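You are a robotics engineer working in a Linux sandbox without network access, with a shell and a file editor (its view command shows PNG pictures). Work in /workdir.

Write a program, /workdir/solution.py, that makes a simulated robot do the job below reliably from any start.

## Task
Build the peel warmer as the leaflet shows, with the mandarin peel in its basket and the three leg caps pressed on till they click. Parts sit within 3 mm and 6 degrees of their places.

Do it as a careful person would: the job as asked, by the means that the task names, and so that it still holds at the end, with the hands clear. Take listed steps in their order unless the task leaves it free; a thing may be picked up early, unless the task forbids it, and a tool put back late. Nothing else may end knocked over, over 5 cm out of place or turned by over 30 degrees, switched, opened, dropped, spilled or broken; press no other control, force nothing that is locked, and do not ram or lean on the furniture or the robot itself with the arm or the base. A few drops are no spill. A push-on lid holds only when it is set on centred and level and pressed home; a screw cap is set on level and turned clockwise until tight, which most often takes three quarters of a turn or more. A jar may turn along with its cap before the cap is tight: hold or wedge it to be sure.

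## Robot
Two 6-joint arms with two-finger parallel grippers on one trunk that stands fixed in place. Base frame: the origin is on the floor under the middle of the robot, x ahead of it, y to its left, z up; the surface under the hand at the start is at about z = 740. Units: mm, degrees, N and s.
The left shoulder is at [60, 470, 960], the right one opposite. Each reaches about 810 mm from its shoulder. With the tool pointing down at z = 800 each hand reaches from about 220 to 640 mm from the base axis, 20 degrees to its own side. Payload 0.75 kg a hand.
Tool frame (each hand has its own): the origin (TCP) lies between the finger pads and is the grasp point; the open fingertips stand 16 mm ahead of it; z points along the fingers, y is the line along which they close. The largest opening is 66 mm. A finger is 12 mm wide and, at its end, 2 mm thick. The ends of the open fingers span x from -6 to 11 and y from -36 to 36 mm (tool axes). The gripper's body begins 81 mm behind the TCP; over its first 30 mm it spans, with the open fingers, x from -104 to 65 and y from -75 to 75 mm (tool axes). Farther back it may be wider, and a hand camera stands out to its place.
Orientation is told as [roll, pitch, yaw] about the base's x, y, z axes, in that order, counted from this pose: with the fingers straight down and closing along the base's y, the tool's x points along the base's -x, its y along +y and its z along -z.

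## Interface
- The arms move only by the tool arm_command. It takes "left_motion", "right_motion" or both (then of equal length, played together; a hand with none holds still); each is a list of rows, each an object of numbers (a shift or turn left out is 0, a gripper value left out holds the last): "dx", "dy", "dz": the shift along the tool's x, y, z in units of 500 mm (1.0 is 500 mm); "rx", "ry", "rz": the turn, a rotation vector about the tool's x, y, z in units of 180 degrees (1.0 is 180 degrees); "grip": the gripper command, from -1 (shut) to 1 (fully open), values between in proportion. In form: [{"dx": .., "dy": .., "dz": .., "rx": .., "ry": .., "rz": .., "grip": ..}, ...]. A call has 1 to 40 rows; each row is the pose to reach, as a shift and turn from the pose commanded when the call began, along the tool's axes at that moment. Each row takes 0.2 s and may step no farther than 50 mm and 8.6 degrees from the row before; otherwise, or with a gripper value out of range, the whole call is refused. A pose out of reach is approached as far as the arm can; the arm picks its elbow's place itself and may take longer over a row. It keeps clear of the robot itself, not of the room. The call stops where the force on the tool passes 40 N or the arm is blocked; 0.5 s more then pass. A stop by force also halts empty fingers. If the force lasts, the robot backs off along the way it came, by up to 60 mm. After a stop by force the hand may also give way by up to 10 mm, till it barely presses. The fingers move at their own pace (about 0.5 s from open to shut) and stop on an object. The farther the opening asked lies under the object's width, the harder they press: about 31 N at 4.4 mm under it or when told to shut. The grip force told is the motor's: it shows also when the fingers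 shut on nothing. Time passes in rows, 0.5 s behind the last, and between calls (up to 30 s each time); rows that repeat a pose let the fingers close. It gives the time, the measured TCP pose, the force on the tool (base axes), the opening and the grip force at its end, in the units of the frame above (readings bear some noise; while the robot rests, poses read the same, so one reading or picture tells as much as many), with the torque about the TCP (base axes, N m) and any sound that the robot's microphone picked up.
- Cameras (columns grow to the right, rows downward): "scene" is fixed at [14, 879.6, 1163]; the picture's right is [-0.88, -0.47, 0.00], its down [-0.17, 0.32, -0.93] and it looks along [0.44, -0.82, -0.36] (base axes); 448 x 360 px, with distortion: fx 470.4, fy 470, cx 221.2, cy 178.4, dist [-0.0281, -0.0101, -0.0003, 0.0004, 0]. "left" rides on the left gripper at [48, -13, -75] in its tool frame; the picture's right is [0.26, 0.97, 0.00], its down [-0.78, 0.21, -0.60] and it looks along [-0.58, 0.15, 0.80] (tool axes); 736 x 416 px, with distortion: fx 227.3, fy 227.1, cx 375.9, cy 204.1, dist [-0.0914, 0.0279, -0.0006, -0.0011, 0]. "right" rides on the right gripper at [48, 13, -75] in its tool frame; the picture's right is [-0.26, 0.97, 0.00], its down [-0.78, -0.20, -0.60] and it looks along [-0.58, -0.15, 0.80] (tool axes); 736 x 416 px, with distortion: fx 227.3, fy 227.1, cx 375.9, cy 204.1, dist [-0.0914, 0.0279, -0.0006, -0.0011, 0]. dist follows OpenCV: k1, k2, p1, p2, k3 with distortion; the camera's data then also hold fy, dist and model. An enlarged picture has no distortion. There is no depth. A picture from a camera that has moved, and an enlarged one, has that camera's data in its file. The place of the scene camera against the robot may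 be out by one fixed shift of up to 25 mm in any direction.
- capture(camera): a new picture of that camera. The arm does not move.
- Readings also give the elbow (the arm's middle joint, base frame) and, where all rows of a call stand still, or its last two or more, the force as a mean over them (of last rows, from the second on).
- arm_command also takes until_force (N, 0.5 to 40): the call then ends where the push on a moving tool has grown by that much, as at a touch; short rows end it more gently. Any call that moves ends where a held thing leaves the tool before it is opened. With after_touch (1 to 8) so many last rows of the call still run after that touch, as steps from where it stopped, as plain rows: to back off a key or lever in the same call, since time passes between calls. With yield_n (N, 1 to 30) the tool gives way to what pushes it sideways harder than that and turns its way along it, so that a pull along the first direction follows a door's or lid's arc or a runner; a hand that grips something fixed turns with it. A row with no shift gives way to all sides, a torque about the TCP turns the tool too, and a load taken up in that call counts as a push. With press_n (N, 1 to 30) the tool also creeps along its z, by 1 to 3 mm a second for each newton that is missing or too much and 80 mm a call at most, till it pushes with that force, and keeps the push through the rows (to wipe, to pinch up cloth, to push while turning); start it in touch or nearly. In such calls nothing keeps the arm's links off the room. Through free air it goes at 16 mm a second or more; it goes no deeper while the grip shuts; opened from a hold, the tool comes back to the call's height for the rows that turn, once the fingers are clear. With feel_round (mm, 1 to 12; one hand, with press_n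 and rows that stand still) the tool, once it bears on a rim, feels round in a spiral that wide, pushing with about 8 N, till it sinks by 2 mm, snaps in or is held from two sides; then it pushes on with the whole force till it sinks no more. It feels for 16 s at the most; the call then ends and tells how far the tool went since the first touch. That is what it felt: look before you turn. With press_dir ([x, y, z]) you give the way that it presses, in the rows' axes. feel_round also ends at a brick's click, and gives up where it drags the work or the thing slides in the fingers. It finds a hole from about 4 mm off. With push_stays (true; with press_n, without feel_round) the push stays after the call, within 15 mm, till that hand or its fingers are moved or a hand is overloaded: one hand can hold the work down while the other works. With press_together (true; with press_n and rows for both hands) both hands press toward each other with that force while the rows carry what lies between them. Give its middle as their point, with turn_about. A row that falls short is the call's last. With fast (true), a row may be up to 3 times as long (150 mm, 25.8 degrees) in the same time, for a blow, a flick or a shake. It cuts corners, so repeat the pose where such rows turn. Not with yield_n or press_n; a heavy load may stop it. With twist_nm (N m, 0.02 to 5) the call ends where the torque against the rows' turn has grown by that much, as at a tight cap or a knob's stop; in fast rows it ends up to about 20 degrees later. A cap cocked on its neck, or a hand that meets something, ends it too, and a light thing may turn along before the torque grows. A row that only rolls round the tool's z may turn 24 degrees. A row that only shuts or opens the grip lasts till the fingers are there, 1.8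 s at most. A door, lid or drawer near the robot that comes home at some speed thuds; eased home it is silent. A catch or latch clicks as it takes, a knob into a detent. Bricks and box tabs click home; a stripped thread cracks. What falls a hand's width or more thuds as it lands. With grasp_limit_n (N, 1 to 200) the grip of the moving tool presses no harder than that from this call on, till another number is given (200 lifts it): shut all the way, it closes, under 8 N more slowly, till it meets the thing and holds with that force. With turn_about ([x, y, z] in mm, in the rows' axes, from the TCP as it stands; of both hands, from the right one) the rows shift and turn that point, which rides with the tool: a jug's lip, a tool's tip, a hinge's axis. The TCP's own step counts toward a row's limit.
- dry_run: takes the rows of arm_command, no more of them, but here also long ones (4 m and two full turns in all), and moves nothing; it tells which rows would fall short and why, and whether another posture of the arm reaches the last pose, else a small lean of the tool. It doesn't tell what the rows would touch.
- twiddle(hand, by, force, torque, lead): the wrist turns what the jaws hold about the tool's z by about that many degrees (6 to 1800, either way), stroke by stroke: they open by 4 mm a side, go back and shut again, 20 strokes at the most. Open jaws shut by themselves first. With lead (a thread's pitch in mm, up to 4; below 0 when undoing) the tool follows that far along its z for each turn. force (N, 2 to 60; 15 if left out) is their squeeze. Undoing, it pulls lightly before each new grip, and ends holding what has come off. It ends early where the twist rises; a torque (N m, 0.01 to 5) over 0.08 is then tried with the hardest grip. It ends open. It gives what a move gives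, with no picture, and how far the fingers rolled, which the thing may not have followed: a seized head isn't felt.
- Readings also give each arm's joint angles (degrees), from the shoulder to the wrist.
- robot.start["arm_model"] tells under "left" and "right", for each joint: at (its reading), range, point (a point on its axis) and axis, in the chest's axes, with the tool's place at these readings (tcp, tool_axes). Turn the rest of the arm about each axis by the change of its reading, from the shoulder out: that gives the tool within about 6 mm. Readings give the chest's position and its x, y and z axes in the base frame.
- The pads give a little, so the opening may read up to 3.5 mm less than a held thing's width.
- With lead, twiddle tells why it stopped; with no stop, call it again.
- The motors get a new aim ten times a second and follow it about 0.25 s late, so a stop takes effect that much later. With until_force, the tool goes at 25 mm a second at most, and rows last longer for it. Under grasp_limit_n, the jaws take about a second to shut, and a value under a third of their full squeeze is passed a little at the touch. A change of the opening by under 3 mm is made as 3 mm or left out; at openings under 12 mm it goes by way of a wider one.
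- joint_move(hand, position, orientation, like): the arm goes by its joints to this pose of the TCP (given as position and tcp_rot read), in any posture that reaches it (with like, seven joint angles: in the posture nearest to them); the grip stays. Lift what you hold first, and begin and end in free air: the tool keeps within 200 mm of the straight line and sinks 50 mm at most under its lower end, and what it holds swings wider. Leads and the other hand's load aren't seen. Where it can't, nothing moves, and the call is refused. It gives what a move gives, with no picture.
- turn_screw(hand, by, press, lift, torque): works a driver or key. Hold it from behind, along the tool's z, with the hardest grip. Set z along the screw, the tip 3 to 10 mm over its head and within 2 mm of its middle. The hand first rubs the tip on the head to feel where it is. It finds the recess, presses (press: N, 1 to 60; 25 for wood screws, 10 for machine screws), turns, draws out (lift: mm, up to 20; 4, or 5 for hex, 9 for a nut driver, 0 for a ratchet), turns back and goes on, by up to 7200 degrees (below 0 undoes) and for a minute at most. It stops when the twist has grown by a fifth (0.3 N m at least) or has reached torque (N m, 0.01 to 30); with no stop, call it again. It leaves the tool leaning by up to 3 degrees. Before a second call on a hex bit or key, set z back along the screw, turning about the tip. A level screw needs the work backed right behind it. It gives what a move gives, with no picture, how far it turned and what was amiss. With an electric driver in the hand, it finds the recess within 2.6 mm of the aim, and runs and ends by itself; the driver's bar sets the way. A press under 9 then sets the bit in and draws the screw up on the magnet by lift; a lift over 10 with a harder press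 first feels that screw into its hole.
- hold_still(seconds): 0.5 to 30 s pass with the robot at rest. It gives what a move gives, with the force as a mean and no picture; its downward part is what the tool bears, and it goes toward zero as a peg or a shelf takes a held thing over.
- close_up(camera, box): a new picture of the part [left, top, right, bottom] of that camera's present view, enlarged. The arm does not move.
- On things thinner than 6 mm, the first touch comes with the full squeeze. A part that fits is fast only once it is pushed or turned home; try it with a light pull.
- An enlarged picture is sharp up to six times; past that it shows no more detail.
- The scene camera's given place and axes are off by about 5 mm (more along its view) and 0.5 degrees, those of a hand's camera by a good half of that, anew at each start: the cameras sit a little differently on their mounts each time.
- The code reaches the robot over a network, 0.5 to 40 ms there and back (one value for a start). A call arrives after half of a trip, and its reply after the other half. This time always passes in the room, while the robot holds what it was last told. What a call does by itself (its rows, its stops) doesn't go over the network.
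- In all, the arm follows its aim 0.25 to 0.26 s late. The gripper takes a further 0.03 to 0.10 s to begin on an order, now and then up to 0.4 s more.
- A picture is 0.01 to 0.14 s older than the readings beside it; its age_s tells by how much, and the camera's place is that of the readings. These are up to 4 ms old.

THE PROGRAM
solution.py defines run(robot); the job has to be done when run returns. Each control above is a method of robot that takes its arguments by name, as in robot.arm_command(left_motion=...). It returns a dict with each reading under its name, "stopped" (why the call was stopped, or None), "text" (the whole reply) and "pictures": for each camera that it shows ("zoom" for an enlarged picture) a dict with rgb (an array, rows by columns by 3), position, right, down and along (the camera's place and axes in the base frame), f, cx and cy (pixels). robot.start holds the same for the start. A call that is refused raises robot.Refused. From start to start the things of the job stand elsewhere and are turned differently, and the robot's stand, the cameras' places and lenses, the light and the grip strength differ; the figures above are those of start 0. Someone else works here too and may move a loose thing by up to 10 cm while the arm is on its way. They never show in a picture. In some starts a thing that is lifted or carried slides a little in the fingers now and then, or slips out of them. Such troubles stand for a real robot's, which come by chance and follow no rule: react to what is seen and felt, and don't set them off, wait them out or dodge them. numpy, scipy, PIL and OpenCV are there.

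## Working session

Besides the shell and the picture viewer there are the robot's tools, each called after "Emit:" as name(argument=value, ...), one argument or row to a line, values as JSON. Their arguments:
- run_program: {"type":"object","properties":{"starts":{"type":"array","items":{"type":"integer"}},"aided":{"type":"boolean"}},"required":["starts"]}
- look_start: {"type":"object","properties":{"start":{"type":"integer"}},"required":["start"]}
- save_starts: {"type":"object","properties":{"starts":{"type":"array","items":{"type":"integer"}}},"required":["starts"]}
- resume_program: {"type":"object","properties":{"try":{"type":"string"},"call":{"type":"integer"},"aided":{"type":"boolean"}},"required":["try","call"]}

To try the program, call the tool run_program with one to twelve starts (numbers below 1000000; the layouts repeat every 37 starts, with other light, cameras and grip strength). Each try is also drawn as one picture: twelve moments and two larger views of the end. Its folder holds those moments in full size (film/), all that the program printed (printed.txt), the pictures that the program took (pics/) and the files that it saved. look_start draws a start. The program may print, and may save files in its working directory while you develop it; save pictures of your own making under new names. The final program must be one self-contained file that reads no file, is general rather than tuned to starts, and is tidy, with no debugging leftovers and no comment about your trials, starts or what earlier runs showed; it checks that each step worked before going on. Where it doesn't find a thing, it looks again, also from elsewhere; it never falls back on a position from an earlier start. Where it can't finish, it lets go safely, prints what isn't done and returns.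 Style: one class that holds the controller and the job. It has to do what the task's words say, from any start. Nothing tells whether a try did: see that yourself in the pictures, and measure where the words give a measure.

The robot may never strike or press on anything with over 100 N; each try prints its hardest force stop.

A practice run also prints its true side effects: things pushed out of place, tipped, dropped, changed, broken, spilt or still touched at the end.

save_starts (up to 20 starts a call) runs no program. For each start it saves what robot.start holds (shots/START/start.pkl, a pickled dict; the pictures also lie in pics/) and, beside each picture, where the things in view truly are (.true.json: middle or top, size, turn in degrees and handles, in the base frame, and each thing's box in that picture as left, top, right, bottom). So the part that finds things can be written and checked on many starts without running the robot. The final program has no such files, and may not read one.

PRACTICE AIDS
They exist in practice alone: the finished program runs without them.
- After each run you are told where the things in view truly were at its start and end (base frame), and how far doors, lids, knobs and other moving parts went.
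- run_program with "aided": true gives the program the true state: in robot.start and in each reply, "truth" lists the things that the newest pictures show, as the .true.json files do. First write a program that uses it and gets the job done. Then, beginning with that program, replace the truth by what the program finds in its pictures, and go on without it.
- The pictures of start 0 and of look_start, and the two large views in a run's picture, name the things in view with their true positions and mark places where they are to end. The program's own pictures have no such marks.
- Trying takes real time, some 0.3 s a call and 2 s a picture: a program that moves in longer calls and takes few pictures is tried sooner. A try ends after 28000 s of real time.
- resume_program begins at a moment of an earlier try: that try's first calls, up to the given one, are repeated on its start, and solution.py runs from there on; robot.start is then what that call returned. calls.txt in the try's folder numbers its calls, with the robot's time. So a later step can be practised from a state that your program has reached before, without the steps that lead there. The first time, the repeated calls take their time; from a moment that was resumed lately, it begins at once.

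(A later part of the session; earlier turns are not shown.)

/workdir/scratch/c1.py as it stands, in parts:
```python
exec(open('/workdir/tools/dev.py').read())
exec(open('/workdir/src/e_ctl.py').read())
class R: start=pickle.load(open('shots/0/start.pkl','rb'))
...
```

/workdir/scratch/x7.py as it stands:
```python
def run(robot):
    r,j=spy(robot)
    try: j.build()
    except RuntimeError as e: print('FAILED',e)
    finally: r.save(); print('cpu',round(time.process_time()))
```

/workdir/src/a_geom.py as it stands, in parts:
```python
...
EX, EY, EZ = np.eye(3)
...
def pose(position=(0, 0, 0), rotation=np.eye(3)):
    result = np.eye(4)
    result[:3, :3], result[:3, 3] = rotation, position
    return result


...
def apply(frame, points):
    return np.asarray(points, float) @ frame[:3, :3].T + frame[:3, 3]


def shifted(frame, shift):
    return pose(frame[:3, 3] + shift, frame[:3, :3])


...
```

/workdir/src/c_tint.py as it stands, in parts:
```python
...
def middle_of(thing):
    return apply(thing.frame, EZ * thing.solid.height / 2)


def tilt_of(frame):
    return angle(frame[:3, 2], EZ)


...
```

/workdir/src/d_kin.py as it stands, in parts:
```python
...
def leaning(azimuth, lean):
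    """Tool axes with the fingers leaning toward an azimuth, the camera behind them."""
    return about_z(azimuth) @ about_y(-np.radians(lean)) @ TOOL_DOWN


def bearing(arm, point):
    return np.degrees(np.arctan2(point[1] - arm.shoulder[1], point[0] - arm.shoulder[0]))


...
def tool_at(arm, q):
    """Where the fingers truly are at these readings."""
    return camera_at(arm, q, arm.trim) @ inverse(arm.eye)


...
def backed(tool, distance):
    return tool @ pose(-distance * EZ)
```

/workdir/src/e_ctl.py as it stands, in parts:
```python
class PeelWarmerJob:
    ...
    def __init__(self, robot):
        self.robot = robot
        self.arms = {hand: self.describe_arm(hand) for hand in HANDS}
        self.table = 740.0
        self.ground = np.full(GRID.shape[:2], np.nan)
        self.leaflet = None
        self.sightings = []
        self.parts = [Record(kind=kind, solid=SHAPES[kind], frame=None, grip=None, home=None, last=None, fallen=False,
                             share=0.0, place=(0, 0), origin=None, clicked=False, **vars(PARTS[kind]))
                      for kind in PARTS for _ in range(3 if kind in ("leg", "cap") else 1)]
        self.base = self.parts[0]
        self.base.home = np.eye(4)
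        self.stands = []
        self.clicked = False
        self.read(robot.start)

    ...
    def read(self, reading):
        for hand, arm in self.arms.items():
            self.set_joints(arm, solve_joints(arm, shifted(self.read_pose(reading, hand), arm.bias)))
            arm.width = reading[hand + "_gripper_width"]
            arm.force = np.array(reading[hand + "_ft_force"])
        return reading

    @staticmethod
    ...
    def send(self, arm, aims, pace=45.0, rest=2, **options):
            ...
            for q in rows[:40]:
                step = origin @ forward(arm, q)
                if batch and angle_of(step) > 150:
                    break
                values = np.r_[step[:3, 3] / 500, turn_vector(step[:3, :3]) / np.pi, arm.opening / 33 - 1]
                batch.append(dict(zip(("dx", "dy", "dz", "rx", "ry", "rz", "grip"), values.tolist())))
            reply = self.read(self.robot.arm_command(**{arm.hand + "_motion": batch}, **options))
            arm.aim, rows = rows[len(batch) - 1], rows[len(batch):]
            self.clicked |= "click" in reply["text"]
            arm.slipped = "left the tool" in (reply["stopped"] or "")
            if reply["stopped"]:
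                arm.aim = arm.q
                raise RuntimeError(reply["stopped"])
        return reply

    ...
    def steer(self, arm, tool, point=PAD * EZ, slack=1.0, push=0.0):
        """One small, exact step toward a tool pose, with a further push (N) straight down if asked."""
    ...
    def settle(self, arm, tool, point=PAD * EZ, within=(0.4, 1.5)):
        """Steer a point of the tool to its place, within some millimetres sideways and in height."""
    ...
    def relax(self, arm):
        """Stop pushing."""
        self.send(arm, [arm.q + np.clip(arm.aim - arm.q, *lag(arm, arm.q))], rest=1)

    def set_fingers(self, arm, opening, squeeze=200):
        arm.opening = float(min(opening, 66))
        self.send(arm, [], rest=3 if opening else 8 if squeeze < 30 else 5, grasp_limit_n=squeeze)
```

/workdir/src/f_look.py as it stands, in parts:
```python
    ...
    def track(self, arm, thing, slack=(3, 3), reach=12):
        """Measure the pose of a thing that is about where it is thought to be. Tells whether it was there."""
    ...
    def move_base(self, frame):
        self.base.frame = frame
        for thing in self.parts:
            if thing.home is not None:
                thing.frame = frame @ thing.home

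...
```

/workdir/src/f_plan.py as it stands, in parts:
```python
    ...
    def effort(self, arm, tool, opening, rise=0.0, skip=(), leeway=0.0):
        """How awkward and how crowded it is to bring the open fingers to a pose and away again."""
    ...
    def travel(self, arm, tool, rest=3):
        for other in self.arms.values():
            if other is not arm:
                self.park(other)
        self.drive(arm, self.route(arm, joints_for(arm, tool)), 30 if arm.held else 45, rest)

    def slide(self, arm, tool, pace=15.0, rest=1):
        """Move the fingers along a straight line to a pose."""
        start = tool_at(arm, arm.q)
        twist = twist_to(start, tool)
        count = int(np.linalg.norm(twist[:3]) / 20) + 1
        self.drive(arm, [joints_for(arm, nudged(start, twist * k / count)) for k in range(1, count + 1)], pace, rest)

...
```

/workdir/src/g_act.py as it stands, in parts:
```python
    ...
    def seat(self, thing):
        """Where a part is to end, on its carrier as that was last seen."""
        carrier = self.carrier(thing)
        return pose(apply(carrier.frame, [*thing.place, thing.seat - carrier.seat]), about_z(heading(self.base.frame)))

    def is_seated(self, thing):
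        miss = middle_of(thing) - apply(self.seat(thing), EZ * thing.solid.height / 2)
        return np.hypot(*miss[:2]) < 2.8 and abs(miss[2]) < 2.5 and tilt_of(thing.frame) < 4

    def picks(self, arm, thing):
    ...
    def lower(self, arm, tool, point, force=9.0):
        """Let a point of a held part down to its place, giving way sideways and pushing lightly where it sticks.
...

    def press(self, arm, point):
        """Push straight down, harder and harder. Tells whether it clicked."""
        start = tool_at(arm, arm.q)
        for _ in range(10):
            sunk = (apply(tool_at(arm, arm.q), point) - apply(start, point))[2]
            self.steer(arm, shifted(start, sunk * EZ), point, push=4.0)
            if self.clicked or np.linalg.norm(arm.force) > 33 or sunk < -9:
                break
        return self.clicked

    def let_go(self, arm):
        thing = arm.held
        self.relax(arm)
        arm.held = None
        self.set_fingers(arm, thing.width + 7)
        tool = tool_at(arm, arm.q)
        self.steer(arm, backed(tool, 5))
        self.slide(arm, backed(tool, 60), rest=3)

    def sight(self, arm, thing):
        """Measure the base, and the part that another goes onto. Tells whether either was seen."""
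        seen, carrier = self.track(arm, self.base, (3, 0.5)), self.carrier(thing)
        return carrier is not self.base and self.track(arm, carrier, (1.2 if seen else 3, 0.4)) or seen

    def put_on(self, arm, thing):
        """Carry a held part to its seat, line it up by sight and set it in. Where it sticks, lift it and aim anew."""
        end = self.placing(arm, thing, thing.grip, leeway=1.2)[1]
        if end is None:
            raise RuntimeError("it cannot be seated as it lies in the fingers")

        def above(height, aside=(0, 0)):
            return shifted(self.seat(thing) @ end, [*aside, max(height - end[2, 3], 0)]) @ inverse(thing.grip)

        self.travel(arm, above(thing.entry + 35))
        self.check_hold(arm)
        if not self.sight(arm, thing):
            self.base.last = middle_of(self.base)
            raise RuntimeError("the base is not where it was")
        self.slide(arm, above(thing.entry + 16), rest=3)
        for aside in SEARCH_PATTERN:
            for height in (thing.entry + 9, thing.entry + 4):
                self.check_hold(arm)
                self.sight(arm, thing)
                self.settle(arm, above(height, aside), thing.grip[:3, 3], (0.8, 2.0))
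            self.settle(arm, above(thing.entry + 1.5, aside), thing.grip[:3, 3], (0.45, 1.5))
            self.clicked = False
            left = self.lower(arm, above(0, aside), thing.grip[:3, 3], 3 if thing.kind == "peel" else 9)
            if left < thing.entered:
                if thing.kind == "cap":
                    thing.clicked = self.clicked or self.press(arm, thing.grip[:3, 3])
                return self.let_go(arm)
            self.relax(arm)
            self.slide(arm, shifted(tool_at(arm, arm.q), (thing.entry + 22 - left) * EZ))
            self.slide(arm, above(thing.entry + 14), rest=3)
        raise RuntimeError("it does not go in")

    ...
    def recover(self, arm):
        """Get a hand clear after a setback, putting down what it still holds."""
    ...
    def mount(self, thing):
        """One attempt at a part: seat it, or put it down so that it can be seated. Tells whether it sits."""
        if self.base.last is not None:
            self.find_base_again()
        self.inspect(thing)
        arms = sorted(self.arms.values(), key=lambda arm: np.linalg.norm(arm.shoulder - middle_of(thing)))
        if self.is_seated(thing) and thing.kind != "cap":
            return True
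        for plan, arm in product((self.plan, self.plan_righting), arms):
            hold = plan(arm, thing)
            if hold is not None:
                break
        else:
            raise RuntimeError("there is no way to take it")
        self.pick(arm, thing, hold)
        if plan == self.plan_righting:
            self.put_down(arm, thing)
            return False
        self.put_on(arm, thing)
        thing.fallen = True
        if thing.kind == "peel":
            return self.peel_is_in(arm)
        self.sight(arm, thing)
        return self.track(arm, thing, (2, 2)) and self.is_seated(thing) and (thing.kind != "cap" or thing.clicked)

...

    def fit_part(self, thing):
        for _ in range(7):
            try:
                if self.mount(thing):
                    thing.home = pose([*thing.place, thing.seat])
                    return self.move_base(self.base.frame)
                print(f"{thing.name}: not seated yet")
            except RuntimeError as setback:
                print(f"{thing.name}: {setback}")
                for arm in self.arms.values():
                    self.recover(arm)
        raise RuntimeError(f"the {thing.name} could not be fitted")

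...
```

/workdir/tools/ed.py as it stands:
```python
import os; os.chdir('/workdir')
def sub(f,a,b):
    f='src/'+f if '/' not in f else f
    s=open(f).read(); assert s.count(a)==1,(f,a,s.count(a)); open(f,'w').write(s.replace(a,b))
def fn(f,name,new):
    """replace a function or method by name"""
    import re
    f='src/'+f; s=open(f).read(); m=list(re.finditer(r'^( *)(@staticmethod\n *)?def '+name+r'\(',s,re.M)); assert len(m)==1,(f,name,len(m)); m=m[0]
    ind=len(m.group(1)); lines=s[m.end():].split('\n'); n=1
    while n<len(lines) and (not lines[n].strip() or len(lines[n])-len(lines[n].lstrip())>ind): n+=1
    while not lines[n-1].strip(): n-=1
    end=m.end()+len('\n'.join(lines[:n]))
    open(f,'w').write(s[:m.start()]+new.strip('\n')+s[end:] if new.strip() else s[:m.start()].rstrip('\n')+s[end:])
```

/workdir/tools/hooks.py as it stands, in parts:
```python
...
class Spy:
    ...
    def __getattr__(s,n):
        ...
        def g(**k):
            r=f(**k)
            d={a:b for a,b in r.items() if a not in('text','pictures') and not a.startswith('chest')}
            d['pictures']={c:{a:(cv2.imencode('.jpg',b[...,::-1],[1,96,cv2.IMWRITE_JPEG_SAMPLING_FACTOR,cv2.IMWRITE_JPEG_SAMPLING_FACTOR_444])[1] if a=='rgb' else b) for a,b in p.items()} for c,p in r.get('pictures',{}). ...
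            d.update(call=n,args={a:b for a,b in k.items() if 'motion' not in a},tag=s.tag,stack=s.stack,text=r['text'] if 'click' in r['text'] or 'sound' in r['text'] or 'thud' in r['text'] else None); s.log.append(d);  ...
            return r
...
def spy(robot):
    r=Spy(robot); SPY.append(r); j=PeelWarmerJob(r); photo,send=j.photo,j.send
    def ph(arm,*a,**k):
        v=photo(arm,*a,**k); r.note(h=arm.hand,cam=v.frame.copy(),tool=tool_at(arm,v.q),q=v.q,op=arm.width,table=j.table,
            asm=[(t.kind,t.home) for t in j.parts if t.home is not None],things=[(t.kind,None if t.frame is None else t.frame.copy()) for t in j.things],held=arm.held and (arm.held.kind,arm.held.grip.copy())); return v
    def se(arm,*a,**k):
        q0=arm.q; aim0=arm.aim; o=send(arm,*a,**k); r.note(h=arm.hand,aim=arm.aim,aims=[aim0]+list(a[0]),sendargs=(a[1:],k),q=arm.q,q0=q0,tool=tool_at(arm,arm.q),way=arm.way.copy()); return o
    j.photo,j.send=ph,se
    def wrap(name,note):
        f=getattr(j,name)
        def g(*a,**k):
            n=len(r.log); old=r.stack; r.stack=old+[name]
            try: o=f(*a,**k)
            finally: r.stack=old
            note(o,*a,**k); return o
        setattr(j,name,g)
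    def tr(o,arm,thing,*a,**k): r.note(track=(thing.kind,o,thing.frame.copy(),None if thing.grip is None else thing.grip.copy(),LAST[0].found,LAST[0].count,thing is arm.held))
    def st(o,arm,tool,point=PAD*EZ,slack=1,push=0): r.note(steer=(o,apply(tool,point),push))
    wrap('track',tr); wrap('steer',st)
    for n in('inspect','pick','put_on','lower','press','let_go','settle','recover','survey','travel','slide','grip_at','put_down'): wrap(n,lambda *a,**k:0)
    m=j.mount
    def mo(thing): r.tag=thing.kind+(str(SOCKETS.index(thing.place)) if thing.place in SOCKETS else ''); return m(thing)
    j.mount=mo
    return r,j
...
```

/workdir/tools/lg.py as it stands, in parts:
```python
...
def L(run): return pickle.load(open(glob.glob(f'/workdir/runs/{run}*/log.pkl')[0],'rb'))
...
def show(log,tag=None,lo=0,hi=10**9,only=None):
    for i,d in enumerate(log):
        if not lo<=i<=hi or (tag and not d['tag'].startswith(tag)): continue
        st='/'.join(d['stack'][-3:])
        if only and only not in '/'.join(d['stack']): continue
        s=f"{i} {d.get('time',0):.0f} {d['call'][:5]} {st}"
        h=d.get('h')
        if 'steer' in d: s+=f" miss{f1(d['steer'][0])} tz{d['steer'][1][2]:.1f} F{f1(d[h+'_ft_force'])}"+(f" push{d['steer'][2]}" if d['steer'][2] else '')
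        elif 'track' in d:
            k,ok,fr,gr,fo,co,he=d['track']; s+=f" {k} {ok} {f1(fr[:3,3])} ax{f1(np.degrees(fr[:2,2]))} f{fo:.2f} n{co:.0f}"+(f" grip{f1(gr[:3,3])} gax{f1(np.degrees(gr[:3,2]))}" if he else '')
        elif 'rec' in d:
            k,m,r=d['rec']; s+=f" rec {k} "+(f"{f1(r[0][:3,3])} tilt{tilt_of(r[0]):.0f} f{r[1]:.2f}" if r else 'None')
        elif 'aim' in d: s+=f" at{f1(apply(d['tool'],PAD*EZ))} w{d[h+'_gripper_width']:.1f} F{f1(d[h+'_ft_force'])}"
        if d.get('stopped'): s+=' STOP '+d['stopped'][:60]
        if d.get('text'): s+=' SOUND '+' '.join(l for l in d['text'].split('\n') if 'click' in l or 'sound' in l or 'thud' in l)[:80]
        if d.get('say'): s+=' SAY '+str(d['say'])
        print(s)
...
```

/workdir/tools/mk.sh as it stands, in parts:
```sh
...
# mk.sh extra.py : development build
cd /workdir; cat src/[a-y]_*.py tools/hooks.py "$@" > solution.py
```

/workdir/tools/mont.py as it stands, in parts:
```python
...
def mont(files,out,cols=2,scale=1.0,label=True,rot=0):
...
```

```bash
cd /workdir && ls runs/022_start9 runs/022_start9/film | head -50; sed -n 490,506p runs/022_start9/calls.txt | cut -c1-400; cat > scratch/s1.py <<'E'
exec(open('/workdir/tools/lg.py').read())
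for r in ('022_start9','022_start22'):
    log=L(r)
    for i,d in enumerate(log):
        if d.get('text'): print(r,i,d['text'][:600])
print([k for k in log[500]])
log=L('022_start22')
idx=[i for i,d in enumerate(log) if d['tag'].startswith('cap')]
p=[i for i in idx if 'put_on' in log[i]['stack']]
show(log,'cap',p[0]+6,p[0]+42)
E
python3 scratch/s1.py
```

```text
runs/022_start9:
calls.txt
film
film.png
log.pkl
pics
printed.txt
solution.py

runs/022_start9/film:
00_0s.png
01_27s.png
02_54s.png
03_96s.png
04_123s.png
05_154s.png
06_195s.png
07_244s.png
08_308s.png
09_402s.png
10_497s.png
11_596s.png
490 534.8 s arm_command
491 535.7 s arm_command
492 536.6 s arm_command
493 537.7 s arm_command
494 538.6 s arm_command
495 539.8 s arm_command
496 540.7 s arm_command
497 541.6 s arm_command
498 542.5 s arm_command
499 543.6 s arm_command
500 544.7 s arm_command
501 545.9 s arm_command
502 547.0 s arm_command
503 548.1 s arm_command
504 549.2 s arm_command
505 551.4 s arm_command
506 552.9 s arm_command
['stopped', '5.60 times; it has an f, cx and cy of its own', 'pictures', 'call', 'args', 'tag', 'stack', 'text', 'h', 'cam', 'tool', 'q', 'op', 'table', 'asm', 'things', 'held', 'rec']
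520 0 close put_on/track base True [475.1 5.1 739.3] ax[0.2 -0.4] f0.62 n126
521 0 close put_on/track ring True [475.4 4.3 851.3] ax[0.1 -0.4] f0.69 n182
522 598 arm_c put_on/settle/steer miss[-1.3 0.3 -0.6] tz879.2 F[1.8 3.3 2.3]
523 599 arm_c put_on/settle/steer miss[-0.4 -0.0 -2.2] tz879.2 F[0.9 0.6 2.1]
524 600 arm_c put_on/settle/steer miss[-0.4 -0.1 -2.4] tz879.2 F[0.5 0.0 2.1]
525 600 arm_c put_on/settle/steer miss[0.7 -0.8 -1.7] tz879.2 F[0.7 0.6 1.1]
526 601 arm_c put_on/settle/steer miss[0.6 -0.8 -1.9] tz879.2 F[1.0 0.8 0.8]
527 602 arm_c put_on/settle/steer miss[-0.0 0.1 -2.0] tz879.2 F[-4.1 -4.4 1.2]
528 603 arm_c put_on/settle/steer miss[-0.0 0.1 -2.0] tz879.2 F[-3.4 -4.9 0.4]
529 0 close put_on/track cap True [537.6 4.9 877.1] ax[-1.0 0.2] f0.65 n128 grip[5.7 -0.2 17.4] gax[-37.1 -0.0 -43.7]
530 0 close put_on/track base True [475.3 5.4 739.3] ax[0.2 -0.4] f0.61 n137
531 0 close put_on/track ring True [475.5 4.6 851.3] ax[0.1 -0.4] f0.69 n215
532 604 arm_c put_on/settle/steer miss[-1.1 1.9 2.5] tz874.1 F[0.3 1.8 1.8]
533 606 arm_c put_on/settle/steer miss[0.4 0.1 0.8] tz874.1 F[-1.0 -1.1 2.1]
534 606 arm_c put_on/settle/steer miss[0.1 -0.3 0.4] tz871.6 F[-3.9 -3.9 0.9]
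535 607 arm_c put_on/lower/steer miss[-0.2 -0.5 1.1] tz869.0 F[1.0 0.9 2.3]
536 608 arm_c put_on/lower/steer miss[0.0 -0.2 -0.6] tz867.1 F[-1.0 -0.2 2.8]
537 609 arm_c put_on/lower/steer miss[0.1 0.7 0.4] tz863.5 F[2.3 0.9 2.2]
538 610 arm_c put_on/lower/steer miss[-0.4 0.2 0.5] tz861.0 F[0.7 1.2 2.8]
539 611 arm_c put_on/lower/steer miss[0.5 0.4 1.7] tz859.1 F[-3.6 -3.9 3.9]
540 612 arm_c put_on/lower/steer miss[0.5 0.5 -0.2] tz860.8 F[-0.4 -0.2 7.4] push2.0
541 613 arm_c put_on/lower/steer miss[0.4 -0.0 0.0] tz860.6 F[-1.1 -2.2 9.0] push2.0
542 614 arm_c put_on/lower/steer miss[0.2 -0.0 -0.1] tz860.7 F[-2.7 -2.4 12.2] push2.0
543 615 arm_c put_on/lower/steer miss[0.4 0.0 -0.0] tz860.6 F[4.4 4.9 14.9] push2.0
544 616 arm_c put_on/press/steer miss[-0.2 -0.5 -1.0] tz860.5 F[2.6 4.3 17.6] push4.0
545 617 arm_c put_on/press/steer miss[-0.0 -0.6 0.0] tz859.6 F[-3.0 -2.4 21.0] push4.0
546 618 arm_c put_on/press/steer miss[-0.0 -0.3 -0.1] tz859.6 F[2.7 3.7 27.0] push4.0
547 619 arm_c put_on/press/steer miss[-0.1 -0.4 -0.2] tz859.5 F[3.6 3.3 31.2] push4.0
548 620 arm_c put_on/press/steer miss[-0.1 -0.4 -0.5] tz859.3 F[-0.1 1.9 33.5] push4.0
549 622 arm_c put_on/let_go at[537.9 5.1 867.4] w16.6 F[-2.4 -2.4 5.9]
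550 623 arm_c put_on/let_go at[537.2 5.6 867.0] w24.5 F[4.8 6.5 3.6]
551 624 arm_c put_on/let_go/steer miss[-1.3 -1.1 -3.9] tz870.8 F[8.6 10.8 -2.7]
552 627 arm_c put_on/let_go/slide at[502.4 -13.8 911.5] w24.6 F[8.6 9.2 -2.2]
553 0 close track base True [475.0 4.9 739.0] ax[0.0 -0.3] f0.66 n172
554 0 close track ring True [474.9 4.4 851.0] ax[0.1 -0.3] f0.68 n169
555 0 close track cap True [537.0 4.8 859.7] ax[0.0 -0.4] f0.73 n178
556 629 arm_c inspect/survey at[288.1 472.4 1026.9] w0.0 F[-0.3 -0.7 -0.6]
```

```bash
cd /workdir && cat > scratch/s1.py <<'E'
exec(open('/workdir/tools/lg.py').read())
log=L('022_start9')
show(log,'cap',514,600)
print([k for k in log[500]])
log=L('022_start22')
show(log,'cap',560,700)
E
python3 scratch/s1.py
```

```text
514 0 close inspect rec cap [536.6 15.4 861.3] tilt1 f0.77
515 568 arm_c pick/grip_at at[465.2 87.3 1048.2] w32.0 F[-1.2 1.4 0.7]
516 570 arm_c pick/grip_at/travel at[500.1 23.8 916.4] w32.0 F[-5.6 7.6 0.1]
517 0 close pick/grip_at/track cap True [535.7 14.9 860.6] ax[0.3 -0.5] f0.71 n176
518 572 arm_c pick/grip_at/slide at[520.0 18.9 888.8] w32.0 F[-6.3 7.6 1.4]
519 0 close pick/grip_at/track cap True [536.2 14.6 860.4] ax[0.4 -0.6] f0.68 n176
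520 573 arm_c pick/grip_at/steer miss[-0.8 -0.5 -1.0] tz880.5 F[-5.9 7.9 0.3]
521 574 arm_c pick/grip_at/steer miss[1.6 -0.0 0.7] tz874.3 F[-8.5 8.7 1.0]
522 575 arm_c pick/grip_at/steer miss[-0.0 -0.6 -0.2] tz870.5 F[-7.4 9.4 1.2]
523 576 arm_c grip_at/settle/steer miss[0.3 0.2 -0.8] tz868.9 F[-8.0 8.7 1.0]
524 577 arm_c grip_at/settle/steer miss[0.1 0.1 -0.9] tz868.9 F[-6.5 8.8 0.3]
525 578 arm_c grip_at/settle/steer miss[0.4 0.3 -0.9] tz868.9 F[-2.5 2.7 0.0]
526 579 arm_c grip_at/settle/steer miss[0.2 0.6 -1.1] tz868.9 F[-7.4 8.2 0.1]
527 580 arm_c grip_at/settle/steer miss[0.3 -0.9 2.6] tz868.9 F[-6.0 7.1 1.2]
528 580 arm_c grip_at/settle/steer miss[1.9 1.4 1.9] tz868.9 F[-5.4 7.2 0.9]
529 581 arm_c grip_at/settle/steer miss[0.8 -0.4 1.8] tz868.9 F[-0.1 0.9 2.4]
530 583 arm_c pick/grip_at at[537.1 14.0 870.7] w16.8 F[-2.6 2.3 3.6]
531 585 arm_c pick/slide at[534.7 14.3 896.4] w16.8 F[1.2 -1.6 -7.2]
532 0 close pick/track cap True [535.3 14.4 886.1] ax[-10.2 1.9] f0.43 n138 grip[6.1 0.0 19.6] gax[-26.9 0.6 -50.6]
533 588 arm_c put_on/travel at[537.7 13.8 911.8] w16.8 F[-9.3 8.2 -4.0]
534 0 close put_on/track cap True [539.7 12.6 901.5] ax[-16.9 14.6] f0.77 n120 grip[2.7 0.2 21.0] gax[-4.3 -0.3 -57.1]
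535 0 close put_on/track base False [475.0 7.2 740.1] ax[0.2 -0.1] f0.28 n170
536 0 close put_on/track ring False [475.3 6.9 852.2] ax[0.2 -0.1] f0.23 n197
537 590 arm_c recover/slide at[538.3 13.8 936.3] w16.8 F[-13.4 11.9 -5.5]
538 591 joint recover
539 0 close recover/track cap True [539.5 12.9 926.0] ax[-17.1 14.7] f0.74 n122 grip[2.5 0.2 21.0] gax[-3.4 -0.4 -57.2]
540 596 arm_c recover/put_down/travel STOP stopped in row 16 (left hand): the force on the tool passed 
['stopped', 'time', 'left_position', 'left_tcp_rot', 'left_ft_force', 'left_torque', 'left_gripper_width', 'left_gripper_force', 'left_joint angles', 'left_elbow', 'right_position', 'right_tcp_rot', 'right_ft_force', 'right_torque', 'right_gripper_width', 'right_gripper_force', 'right_joint angles', 'right_elbow', "right joints allow a turn about the tool's z of", 'pictures', 'call', 'args', 'tag', 'stack', 'text', 'h', 'aim', 'aims', 'sendargs', 'q', 'q0', 'tool', 'way', 'steer']
560 0 close inspect rec cap [536.6 5.2 860.8] tilt1 f0.77
561 639 arm_c pick/grip_at at[457.6 82.9 1043.6] w32.0 F[-2.7 3.2 -0.3]
562 641 arm_c pick/grip_at/travel at[499.8 14.2 915.2] w32.0 F[-3.5 3.5 1.4]
563 0 close pick/grip_at/track cap True [536.5 4.4 859.6] ax[0.4 -0.4] f0.74 n173
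564 643 arm_c pick/grip_at/slide at[521.0 9.1 885.8] w32.0 F[-8.7 8.5 0.3]
565 0 close pick/grip_at/track cap True [536.6 4.5 859.6] ax[0.4 -0.3] f0.71 n174
566 644 arm_c pick/grip_at/steer miss[-0.3 0.7 -1.0] tz879.7 F[-7.5 9.7 0.8]
567 645 arm_c pick/grip_at/steer miss[0.4 -0.7 0.6] tz873.5 F[-7.0 7.9 0.6]
568 646 arm_c pick/grip_at/steer miss[-0.5 0.6 -0.7] tz869.7 F[-8.8 10.1 1.1]
569 647 arm_c grip_at/settle/steer miss[-0.2 -0.7 0.5] tz868.1 F[-8.4 9.8 0.1]
570 649 arm_c pick/grip_at at[536.6 3.6 868.6] w16.6 F[-8.0 9.1 -0.1]
571 651 arm_c pick/slide at[534.5 3.8 895.4] w16.5 F[3.7 -3.7 -7.5]
572 0 close pick/track cap True [534.4 4.0 886.3] ax[-0.7 0.1] f0.66 n128 grip[5.7 0.1 18.1] gax[-35.2 0.2 -45.2]
573 653 arm_c put_on/travel at[537.0 7.7 904.8] w16.5 F[12.5 -13.3 -3.4]
574 0 close put_on/track cap True [537.0 7.8 895.7] ax[0.3 -0.3] f0.64 n128 grip[5.6 0.1 18.3] gax[-35.0 0.1 -45.4]
575 0 close put_on/track base False [475.0 4.9 739.0] ax[0.0 -0.3] f0.17 n109
576 0 close put_on/track ring False [474.9 4.4 851.0] ax[0.1 -0.3] f0.14 n110
577 655 arm_c recover/slide at[535.8 9.1 926.1] w16.5 F[0.2 -0.2 -8.4]
578 655 joint recover
579 0 close recover/track cap True [535.3 9.6 915.9] ax[0.5 -0.9] f0.63 n129 grip[5.6 0.1 18.3] gax[-34.6 0.1 -45.6]
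580 660 arm_c recover/put_down/travel STOP stopped in row 18 (left hand): the force on the tool passed 
```

View /workdir/runs/022_start9/film.png

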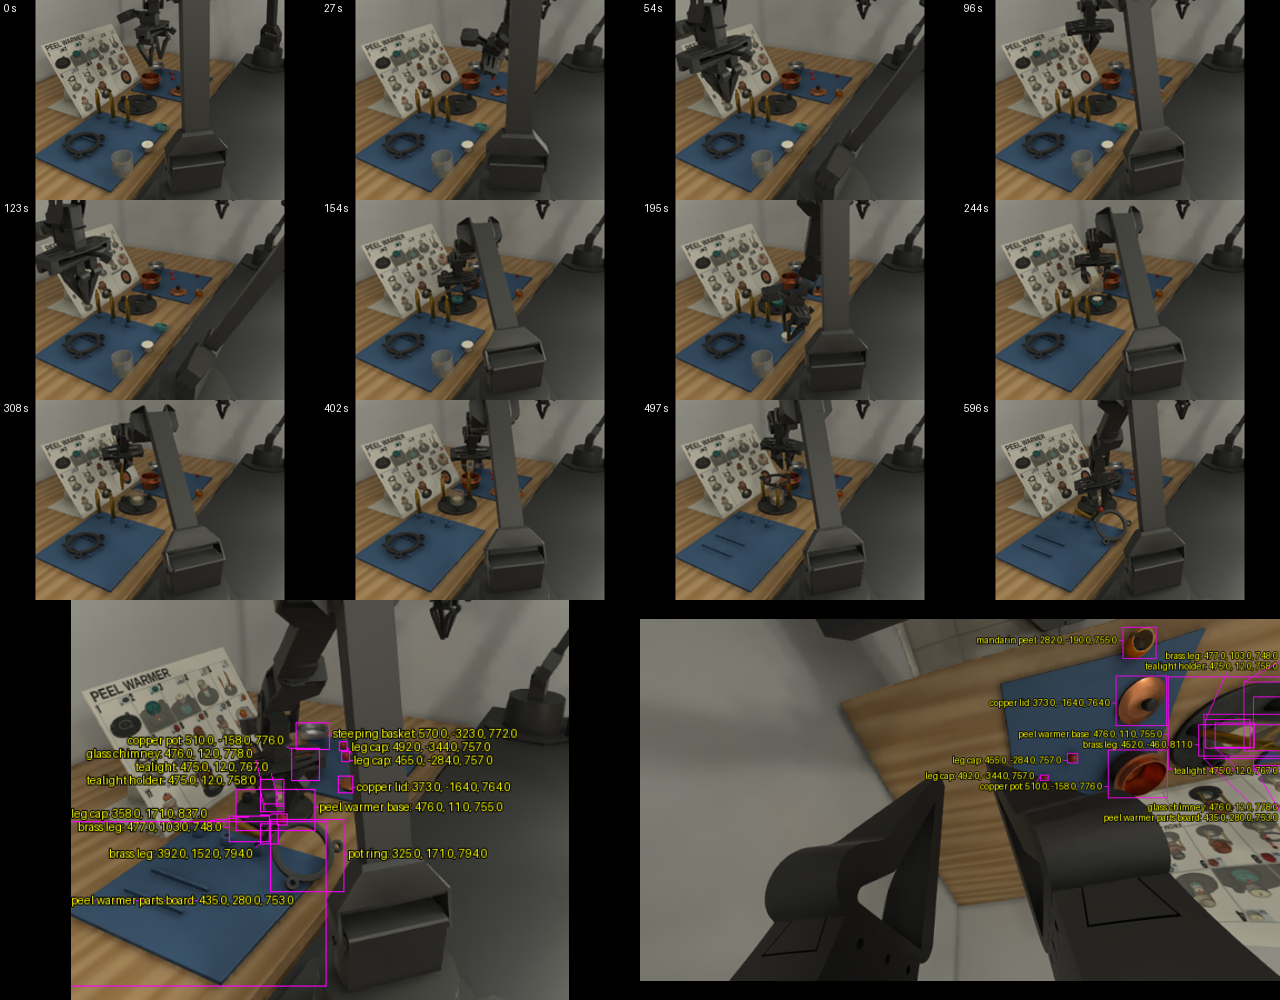

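```bash
cd /workdir && cat > scratch/s1.py <<'E'
exec(open('/workdir/tools/lg.py').read())
from collections import Counter
for r in ('022_start9','022_start22','019_start9','021_start22'):
    log=L(r); c=Counter(k for d in log for k in d if 'times' not in k)
    print(r,[(k,n) for k,n in c.items() if n<30])
    for i,d in enumerate(log):
        for k in d:
            if c.get(k,99)<8 and k not in('track','rec'): print(i,d['tag'],d['stack'],k,str(d[k])[:100])
E
python3 scratch/s1.py | cut -c1-600 | head -40
```

```text
022_start9 [('taken', 16), ('heard', 1), ('stops so far', 1), ('stopped in row 16 (left hand)', 1)]
498 cap0 ['put_on', 'press', 'steer'] heard snap
540 cap0 ['recover', 'put_down', 'travel'] stops so far 1, the hardest at 42 N
540 cap0 ['recover', 'put_down', 'travel'] stopped in row 16 (left hand) the force on the tool passed its limit at 42 N (the readings are from after the stop); the commanded
022_start22 [('taken', 24), ('heard', 1), ('stops so far', 1), ('stopped in row 18 (left hand)', 1)]
544 cap0 ['put_on', 'press', 'steer'] heard snap
580 cap0 ['recover', 'put_down', 'travel'] stops so far 1, the hardest at 48 N
580 cap0 ['recover', 'put_down', 'travel'] stopped in row 18 (left hand) the force on the tool passed its limit at 48 N (the readings are from after the stop); the commanded
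019_start9 [('right hand out of reach, approached as far as the arm can', 1)]
504 cap0 ['recover', 'put_down', 'let_go', 'slide'] right hand out of reach, approached as far as the arm can row 5 (row 5: the arm would meet the robot's body; short by 11.0 mm and 0.0 degrees)Traceback (most recent call last):
  File "/workdir/scratch/s1.py", line 4, in <module>
    log=L(r); c=Counter(k for d in log for k in d if 'times' not in k)
  File "<string>", line 2, in L
IndexError: list index out of range
```

```bash
cd /workdir && cat > scratch/e1.py <<'E'
exec(open('/workdir/tools/ed.py').read())
sub('e_ctl.py','''            self.clicked |= "click" in reply["text"]
''','')
sub('e_ctl.py','''            arm.force = np.array(reading[hand + "_ft_force"])
''','''            arm.force = np.array(reading[hand + "_ft_force"])
        self.clicked |= any(sound in str(reading.get("heard")) for sound in ("snap", "click"))
''')
sub('e_ctl.py',''', origin=None, clicked=False, **vars''',''', origin=None, **vars''')
fn('g_act.py','press','''
    def press(self, arm, point):
        """Push straight down, harder and harder, until it clicks."""
        start = tool_at(arm, arm.q)
        for _ in range(12):
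            sunk = (apply(tool_at(arm, arm.q), point) - apply(start, point))[2]
            if self.clicked or np.linalg.norm(arm.force) > 33 or sunk < -12:
                break
            self.steer(arm, shifted(start, sunk * EZ), point, push=4.0)

    def press_cap(self, cap):
        """Press a cap that is on its pin with the tips of the shut fingers."""
        top, options = apply(cap.frame, cap.solid.height * EZ), []
        for arm, turn_by, lean in product(self.arms.values(), range(-60, 61, 20), (0, 10, 20, 30, 40)):
            tip = np.array([min(lean / 4, 4), 0, 16])
            rotation = leaning(bearing(arm, top) + turn_by, lean)
            tool = pose(top - rotation @ tip, rotation)
            options.append((self.effort(arm, tool, 0, 30, [cap]) + lean / 20, arm, tool, tip))
        cost, arm, tool, tip = min(options, key=lambda option: option[0])
        if cost == np.inf:
            raise RuntimeError("there is no way to press it")
        self.set_fingers(arm, 0)
        self.travel(arm, backed(tool, 70))
        if not self.track(arm, cap, (3, 1.5)):
            raise RuntimeError("it is not where it was")
        tool = shifted(tool, apply(cap.frame, cap.solid.height * EZ) - top)
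        self.slide(arm, shifted(tool, 10 * EZ))
        self.settle(arm, shifted(tool, 4 * EZ), tip)
        self.clicked = False
        self.lower(arm, shifted(tool, -11 * EZ), tip)
        self.press(arm, tip)
        self.relax(arm)
        self.slide(arm, backed(shifted(tool, 15 * EZ), 50), rest=3)
        return self.clicked or self.track(arm, cap, (2, 2)) and self.is_seated(cap)
''')
sub('g_act.py','''                    thing.clicked = self.clicked or self.press(arm, thing.grip[:3, 3])
''','''                    self.press(arm, thing.grip[:3, 3])
''')
sub('g_act.py','''    def is_seated(self, thing):
        miss = middle_of(thing) - apply(self.seat(thing), EZ * thing.solid.height / 2)
        return np.hypot(*miss[:2]) < 2.8 and abs(miss[2]) < 2.5 and tilt_of(thing.frame) < 4
''','''    def is_seated(self, thing, aside=2.8, above=2.5, tilt=4):
        miss = middle_of(thing) - apply(self.seat(thing), EZ * thing.solid.height / 2)
        return np.hypot(*miss[:2]) < aside and abs(miss[2]) < above and tilt_of(thing.frame) < tilt
''')
sub('g_act.py','''        if self.is_seated(thing) and thing.kind != "cap":
            return True
''','''        if thing.kind == "cap" and self.is_seated(thing, 5, 12, 25):
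            return self.press_cap(thing)
        if self.is_seated(thing):
            return True
''')
sub('g_act.py','''        self.sight(arm, thing)
        return self.track(arm, thing, (2, 2)) and self.is_seated(thing) and (thing.kind != "cap" or thing.clicked)
''','''        if thing.kind == "cap":
            return self.clicked
        self.sight(arm, thing)
        return self.track(arm, thing, (2, 2)) and self.is_seated(thing)
''')
fn('g_act.py','fit_part','''
    def get_clear(self):
        """Free both hands; where a held part cannot be put down, try again, and at last just let it go."""
        for arm in self.arms.values():
            for last in (False, False, True):
                try:
                    if last and arm.held:
                        self.let_go(arm)
                    self.recover(arm)
                    break
                except RuntimeError as setback:
                    print(f"{arm.hand} hand: {setback}")

    def fit_part(self, thing):
        for _ in range(7):
            try:
                if self.mount(thing):
                    thing.home = pose([*thing.place, thing.seat])
                    return self.move_base(self.base.frame)
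                print(f"{thing.name}: not seated yet")
            except RuntimeError as setback:
                print(f"{thing.name}: {setback}")
                self.get_clear()
        raise RuntimeError(f"the {thing.name} could not be fitted")
''')
sub('tools/hooks.py',"""text=r['text'] if 'click' in r['text'] or 'sound' in r['text'] or 'thud' in r['text'] else None)""","text=None)")
sub('tools/hooks.py',"'grip_at','put_down')","'grip_at','put_down','press_cap','peel_is_in','find_base_again')")
sub('tools/lg.py',"""        if d.get('text'): s+=' SOUND '+' '.join(l for l in d['text'].split('\\n') if 'click' in l or 'sound' in l or 'thud' in l)[:80]""","""        if d.get('heard'): s+=' HEARD '+str(d['heard'])""")
E
python3 scratch/e1.py && tools/mk.sh scratch/x7.py && python3 -c "import solution"
```

```text
(no output)
```

Emit:
run_program(
  starts=[9,22,1,3],
)

```text
start 9: the program ran to its end; ended at 918 s after 856 calls; force stops 0; side effects: none; picture: runs/023_start9/film.png
truly, at the start (base frame, mm): peel warmer base middle [476.0, 11.0, 755.0], turned -83.0 degrees; tealight holder middle [309.0, 120.0, 753.0], turned 37.0 degrees; tealight middle [293.0, 241.0, 756.0], turned 93.0 degrees; glass chimney middle [303.0, 359.0, 774.0], turned -30.0 degrees; brass leg middle [415.0, 165.0, 807.0], turned -90.0 degrees; brass leg middle [480.0, 165.0, 807.0], turned -90.0 degrees; brass leg middle [545.0, 165.0, 807.0], turned -90.0 degrees; pot ring middle [489.0, 325.0, 759.0], turned -90.0 degrees; copper pot middle [510.0, -158.0, 776.0], turned -90.0 degrees; steeping basket middle [570.0, -323.0, 772.0], turned 13.0 degrees; mandarin peel middle [282.0, -190.0, 755.0], turned 44.0 degrees; copper lid middle [373.0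, -164.0, 764.0], turned 98.0 degrees; leg cap middle [361.0, -371.0, 757.0], turned 171.0 degrees; leg cap middle [492.0, -344.0, 757.0], turned -22.0 degrees; leg cap middle [455.0, -284.0, 757.0], turned 15.0 degrees; peel warmer parts board middle [435.0, 280.0, 753.0], turned -90.0 degrees
truly, at the end (base frame, mm): peel warmer base middle [476.0, 11.0, 755.0], turned -83.0 degrees; tealight holder middle [475.0, 12.0, 758.0], turned 59.0 degrees; tealight middle [476.0, 11.0, 767.0], turned 28.0 degrees; glass chimney middle [475.0, 11.0, 778.0], turned -143.0 degrees; brass leg middle [537.0, 19.0, 811.0], turned 173.0 degrees; brass leg middle [452.0, -46.0, 811.0], turned 159.0 degrees; brass leg middle [438.0, 61.0, 811.0], turned -106.0 degrees; pot ring middle [485.0, 13.0, 856.0], turned -83.0 degrees; copper pot middle [474.0, 12.0, 850.0], turned -108.0 degrees; steeping basket middle [474.0, 12.0, 866.0], turned 125.0 degrees; copper lid middle [474.0, 12.0, 897.0], turned -172.0 degrees; leg cap middle [537.0, 19.0, 869.0], turned -86.0 degrees; leg cap middle [452.0, -46.0, 869.0], turned 9.0 degrees; leg cap middle [438.0, 61.0, 869.0], turned 88.0 degrees; peel warmer parts board middle [435.0, 280.0, 753.0], turned -90.0 degrees; peel warmer parts board middle [435.0, -250.0, 744.0], turned -90.0 degrees
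cpu 88

start 22: the program ran to its end; ended at 969 s after 890 calls; force stops 0; side effects: none; picture: runs/023_start22/film.png
truly, at the start (base frame, mm): peel warmer base middle [476.0, 3.0, 755.0], turned -90.0 degrees; tealight holder middle [327.0, 430.0, 754.0], turned -78.0 degrees; tealight middle [294.0, 180.0, 755.0], turned -55.0 degrees; glass chimney middle [343.0, 336.0, 774.0], turned -90.0 degrees; brass leg middle [423.0, 166.0, 807.0], turned -90.0 degrees; brass leg middle [488.0, 166.0, 807.0], turned -90.0 degrees; brass leg middle [553.0, 166.0, 807.0], turned -90.0 degrees; pot ring middle [498.0, 326.0, 759.0], turned -90.0 degrees; copper pot middle [510.0, -158.0, 776.0], turned -90.0 degrees; steeping basket middle [616.0, -326.0, 764.0], turned -37.0 degrees; mandarin peel middle [359.0, -402.0, 758.0], turned 21.0 degrees; copper lid middle [407.0, -230.0, 764.0], turned -90.0 degrees; leg cap middle [436.0, -357.0, 757.0], turned 83.0 degrees; leg cap middle [354.0, -99.0, 757.0], turned 41.0 degrees; leg cap middle [291.0, -250.0, 757.0], turned -123.0 degrees; peel warmer parts board middle [443.0, 281.0, 753.0], turned -90.0 degrees
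truly, at the end (base frame, mm): peel warmer base middle [476.0, 3.0, 755.0], turned -90.0 degrees; tealight holder middle [475.0, 3.0, 758.0], turned -30.0 degrees; tealight middle [476.0, 2.0, 767.0], turned 57.0 degrees; glass chimney middle [477.0, 3.0, 778.0], turned 165.0 degrees; brass leg middle [538.0, 3.0, 811.0], turned 162.0 degrees; brass leg middle [445.0, -51.0, 811.0], turned 163.0 degrees; brass leg middle [445.0, 56.0, 811.0], turned -102.0 degrees; pot ring middle [471.0, -6.0, 856.0], turned 150.0 degrees; copper pot middle [475.0, 2.0, 850.0], turned -114.0 degrees; steeping basket middle [474.0, 1.0, 866.0], turned -27.0 degrees; copper lid middle [475.0, 2.0, 897.0], turned -167.0 degrees; leg cap middle [445.0, -51.0, 869.0], turned 95.0 degrees; leg cap middle [445.0, 56.0, 869.0], turned 137.0 degrees; leg cap middle [538.0, 3.0, 869.0], turned -50.0 degrees; peel warmer parts board middle [443.0, 281.0, 753.0], turned -90.0 degrees; peel warmer parts board middle [435.0, -250.0, 744.0], turned -90.0 degrees
pot ring: stopped in row 6 (left hand): the held thing left the tool; the commanded pose is now the measured one
copper lid: stopped in row 6 (right hand): the held thing left the tool; the commanded pose is now the measured one
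cpu 98

start 1: the program ran to its end; ended at 962 s after 855 calls; force stops 0; side effects: none; picture: runs/023_start1/film.png
truly, at the start (base frame, mm): peel warmer base middle [500.0, 65.0, 755.0], turned -92.0 degrees; tealight holder middle [402.0, 246.0, 754.0], turned -130.0 degrees; tealight middle [346.0, 474.0, 756.0], turned 111.0 degrees; glass chimney middle [389.0, 342.0, 774.0], turned 27.0 degrees; brass leg middle [465.0, 226.0, 807.0], turned -88.0 degrees; brass leg middle [530.0, 228.0, 807.0], turned -88.0 degrees; brass leg middle [595.0, 230.0, 807.0], turned -88.0 degrees; pot ring middle [535.0, 388.0, 759.0], turned -88.0 degrees; copper pot middle [560.0, -108.0, 776.0], turned -90.0 degrees; steeping basket middle [558.0, -311.0, 772.0], turned -70.0 degrees; mandarin peel middle [340.0, -348.0, 755.0], turned -71.0 degrees; copper lid middle [457.0, -180.0, 764.0], turned -90.0 degrees; leg cap middle [428.0, -332.0, 757.0], turned -65.0 degrees; leg cap middle [458.0, -266.0, 757.0], turned -91.0 degrees; leg cap middle [554.0, -200.0, 757.0], turned -166.0 degrees; peel warmer parts board middle [485.0, -200.0, 744.0], turned -90.0 degrees
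truly, at the end (base frame, mm): peel warmer base middle [500.0, 65.0, 755.0], turned -92.0 degrees; tealight holder middle [500.0, 66.0, 758.0], turned -108.0 degrees; tealight middle [500.0, 66.0, 767.0], turned 158.0 degrees; glass chimney middle [500.0, 65.0, 778.0], turned 73.0 degrees; brass leg middle [562.0, 63.0, 811.0], turned 171.0 degrees; brass leg middle [468.0, 12.0, 811.0], turned -112.0 degrees; brass leg middle [471.0, 120.0, 811.0], turned -101.0 degrees; pot ring middle [509.0, 64.0, 856.0], turned -92.0 degrees; copper pot middle [499.0, 64.0, 850.0], turned -113.0 degrees; steeping basket middle [498.0, 63.0, 866.0], turned -104.0 degrees; copper lid middle [498.0, 63.0, 897.0], turned 14.0 degrees; leg cap middle [562.0, 63.0, 869.0], turned -116.0 degrees; leg cap middle [471.0, 120.0, 869.0], turned -57.0 degrees; leg cap middle [468.0, 12.0, 869.0], turned 157.0 degrees; peel warmer parts board middle [481.0, 342.0, 753.0], turned -88.0 degrees; peel warmer parts board middle [485.0, -200.0, 744.0], turned -90.0 degrees
leg cap: it is not where it was
cpu 91

start 3: the program ran to its end; ended at 1110 s after 1030 calls; force stops 0; side effects: none; picture: runs/023_start3/film.png
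truly, at the start (base frame, mm): peel warmer base middle [454.0, 60.0, 755.0], turned -86.0 degrees; tealight holder middle [330.0, 307.0, 752.0], turned -4.0 degrees; tealight middle [433.0, 289.0, 756.0], turned -81.0 degrees; glass chimney middle [380.0, 214.0, 774.0], turned -16.0 degrees; brass leg middle [465.0, 215.0, 807.0], turned -90.0 degrees; brass leg middle [530.0, 215.0, 807.0], turned -90.0 degrees; brass leg middle [595.0, 215.0, 807.0], turned -90.0 degrees; pot ring middle [539.0, 375.0, 759.0], turned -90.0 degrees; copper pot middle [557.0, -125.0, 776.0], turned -92.0 degrees; steeping basket middle [570.0, -305.0, 772.0], turned -102.0 degrees; mandarin peel middle [529.0, -215.0, 758.0], turned -152.0 degrees; copper lid middle [452.0, -194.0, 764.0], turned -92.0 degrees; leg cap middle [442.0, -312.0, 757.0], turned -95.0 degrees; leg cap middle [425.0, -103.0, 757.0], turned -122.0 degrees; leg cap middle [343.0, -240.0, 757.0], turned -34.0 degrees; peel warmer parts board middle [480.0, -215.0, 744.0], turned -92.0 degrees
truly, at the end (base frame, mm): peel warmer base middle [454.0, 60.0, 755.0], turned -86.0 degrees; tealight holder middle [454.0, 60.0, 758.0], turned 73.0 degrees; tealight middle [454.0, 61.0, 767.0], turned -67.0 degrees; glass chimney middle [453.0, 59.0, 778.0], turned 42.0 degrees; brass leg middle [516.0, 64.0, 812.0], turned -105.0 degrees; brass leg middle [426.0, 3.0, 812.0], turned -118.0 degrees; brass leg middle [419.0, 111.0, 811.0], turned -108.0 degrees; pot ring middle [463.0, 60.0, 856.0], turned -86.0 degrees; copper pot middle [453.0, 60.0, 850.0], turned -76.0 degrees; steeping basket middle [453.0, 60.0, 867.0], turned -145.0 degrees; copper lid middle [453.0, 60.0, 898.0], turned -161.0 degrees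; leg cap middle [426.0, 3.0, 869.0], turned -139.0 degrees; leg cap middle [419.0, 111.0, 869.0], turned -59.0 degrees; leg cap middle [516.0, 64.0, 869.0], turned 65.0 degrees; peel warmer parts board middle [485.0, 330.0, 753.0], turned -90.0 degrees; peel warmer parts board middle [480.0, -215.0, 744.0], turned -92.0 degrees
glass chimney: it is not where it was
mandarin peel: it cannot be seated as it lies in the fingers
cpu 110
```

```bash
cd /workdir && cp solution.py scratch/sol_023.py && cat > scratch/s1.py <<'E'
exec(open('/workdir/tools/lg.py').read())
ims=[]
for r in ('023_start9','023_start22','023_start1','023_start3'):
    log=L(r)
    i=[i for i,d in enumerate(log) if 'peel_is_in' in d['stack'] and d['call']=='close_up']
    print(r,i)
    im=cv2.imdecode(log[i[-1]]['pictures']['zoom']['rgb'],1)[...,::-1]
    ims.append(np.ascontiguousarray(cv2.resize(im,(552,312))))
mont(ims,'/workdir/scratch/o.png',2)
E
python3 scratch/s1.py
```

```text
023_start9 [795]
023_start22 [825]
023_start1 [797]
023_start3 [963]
```

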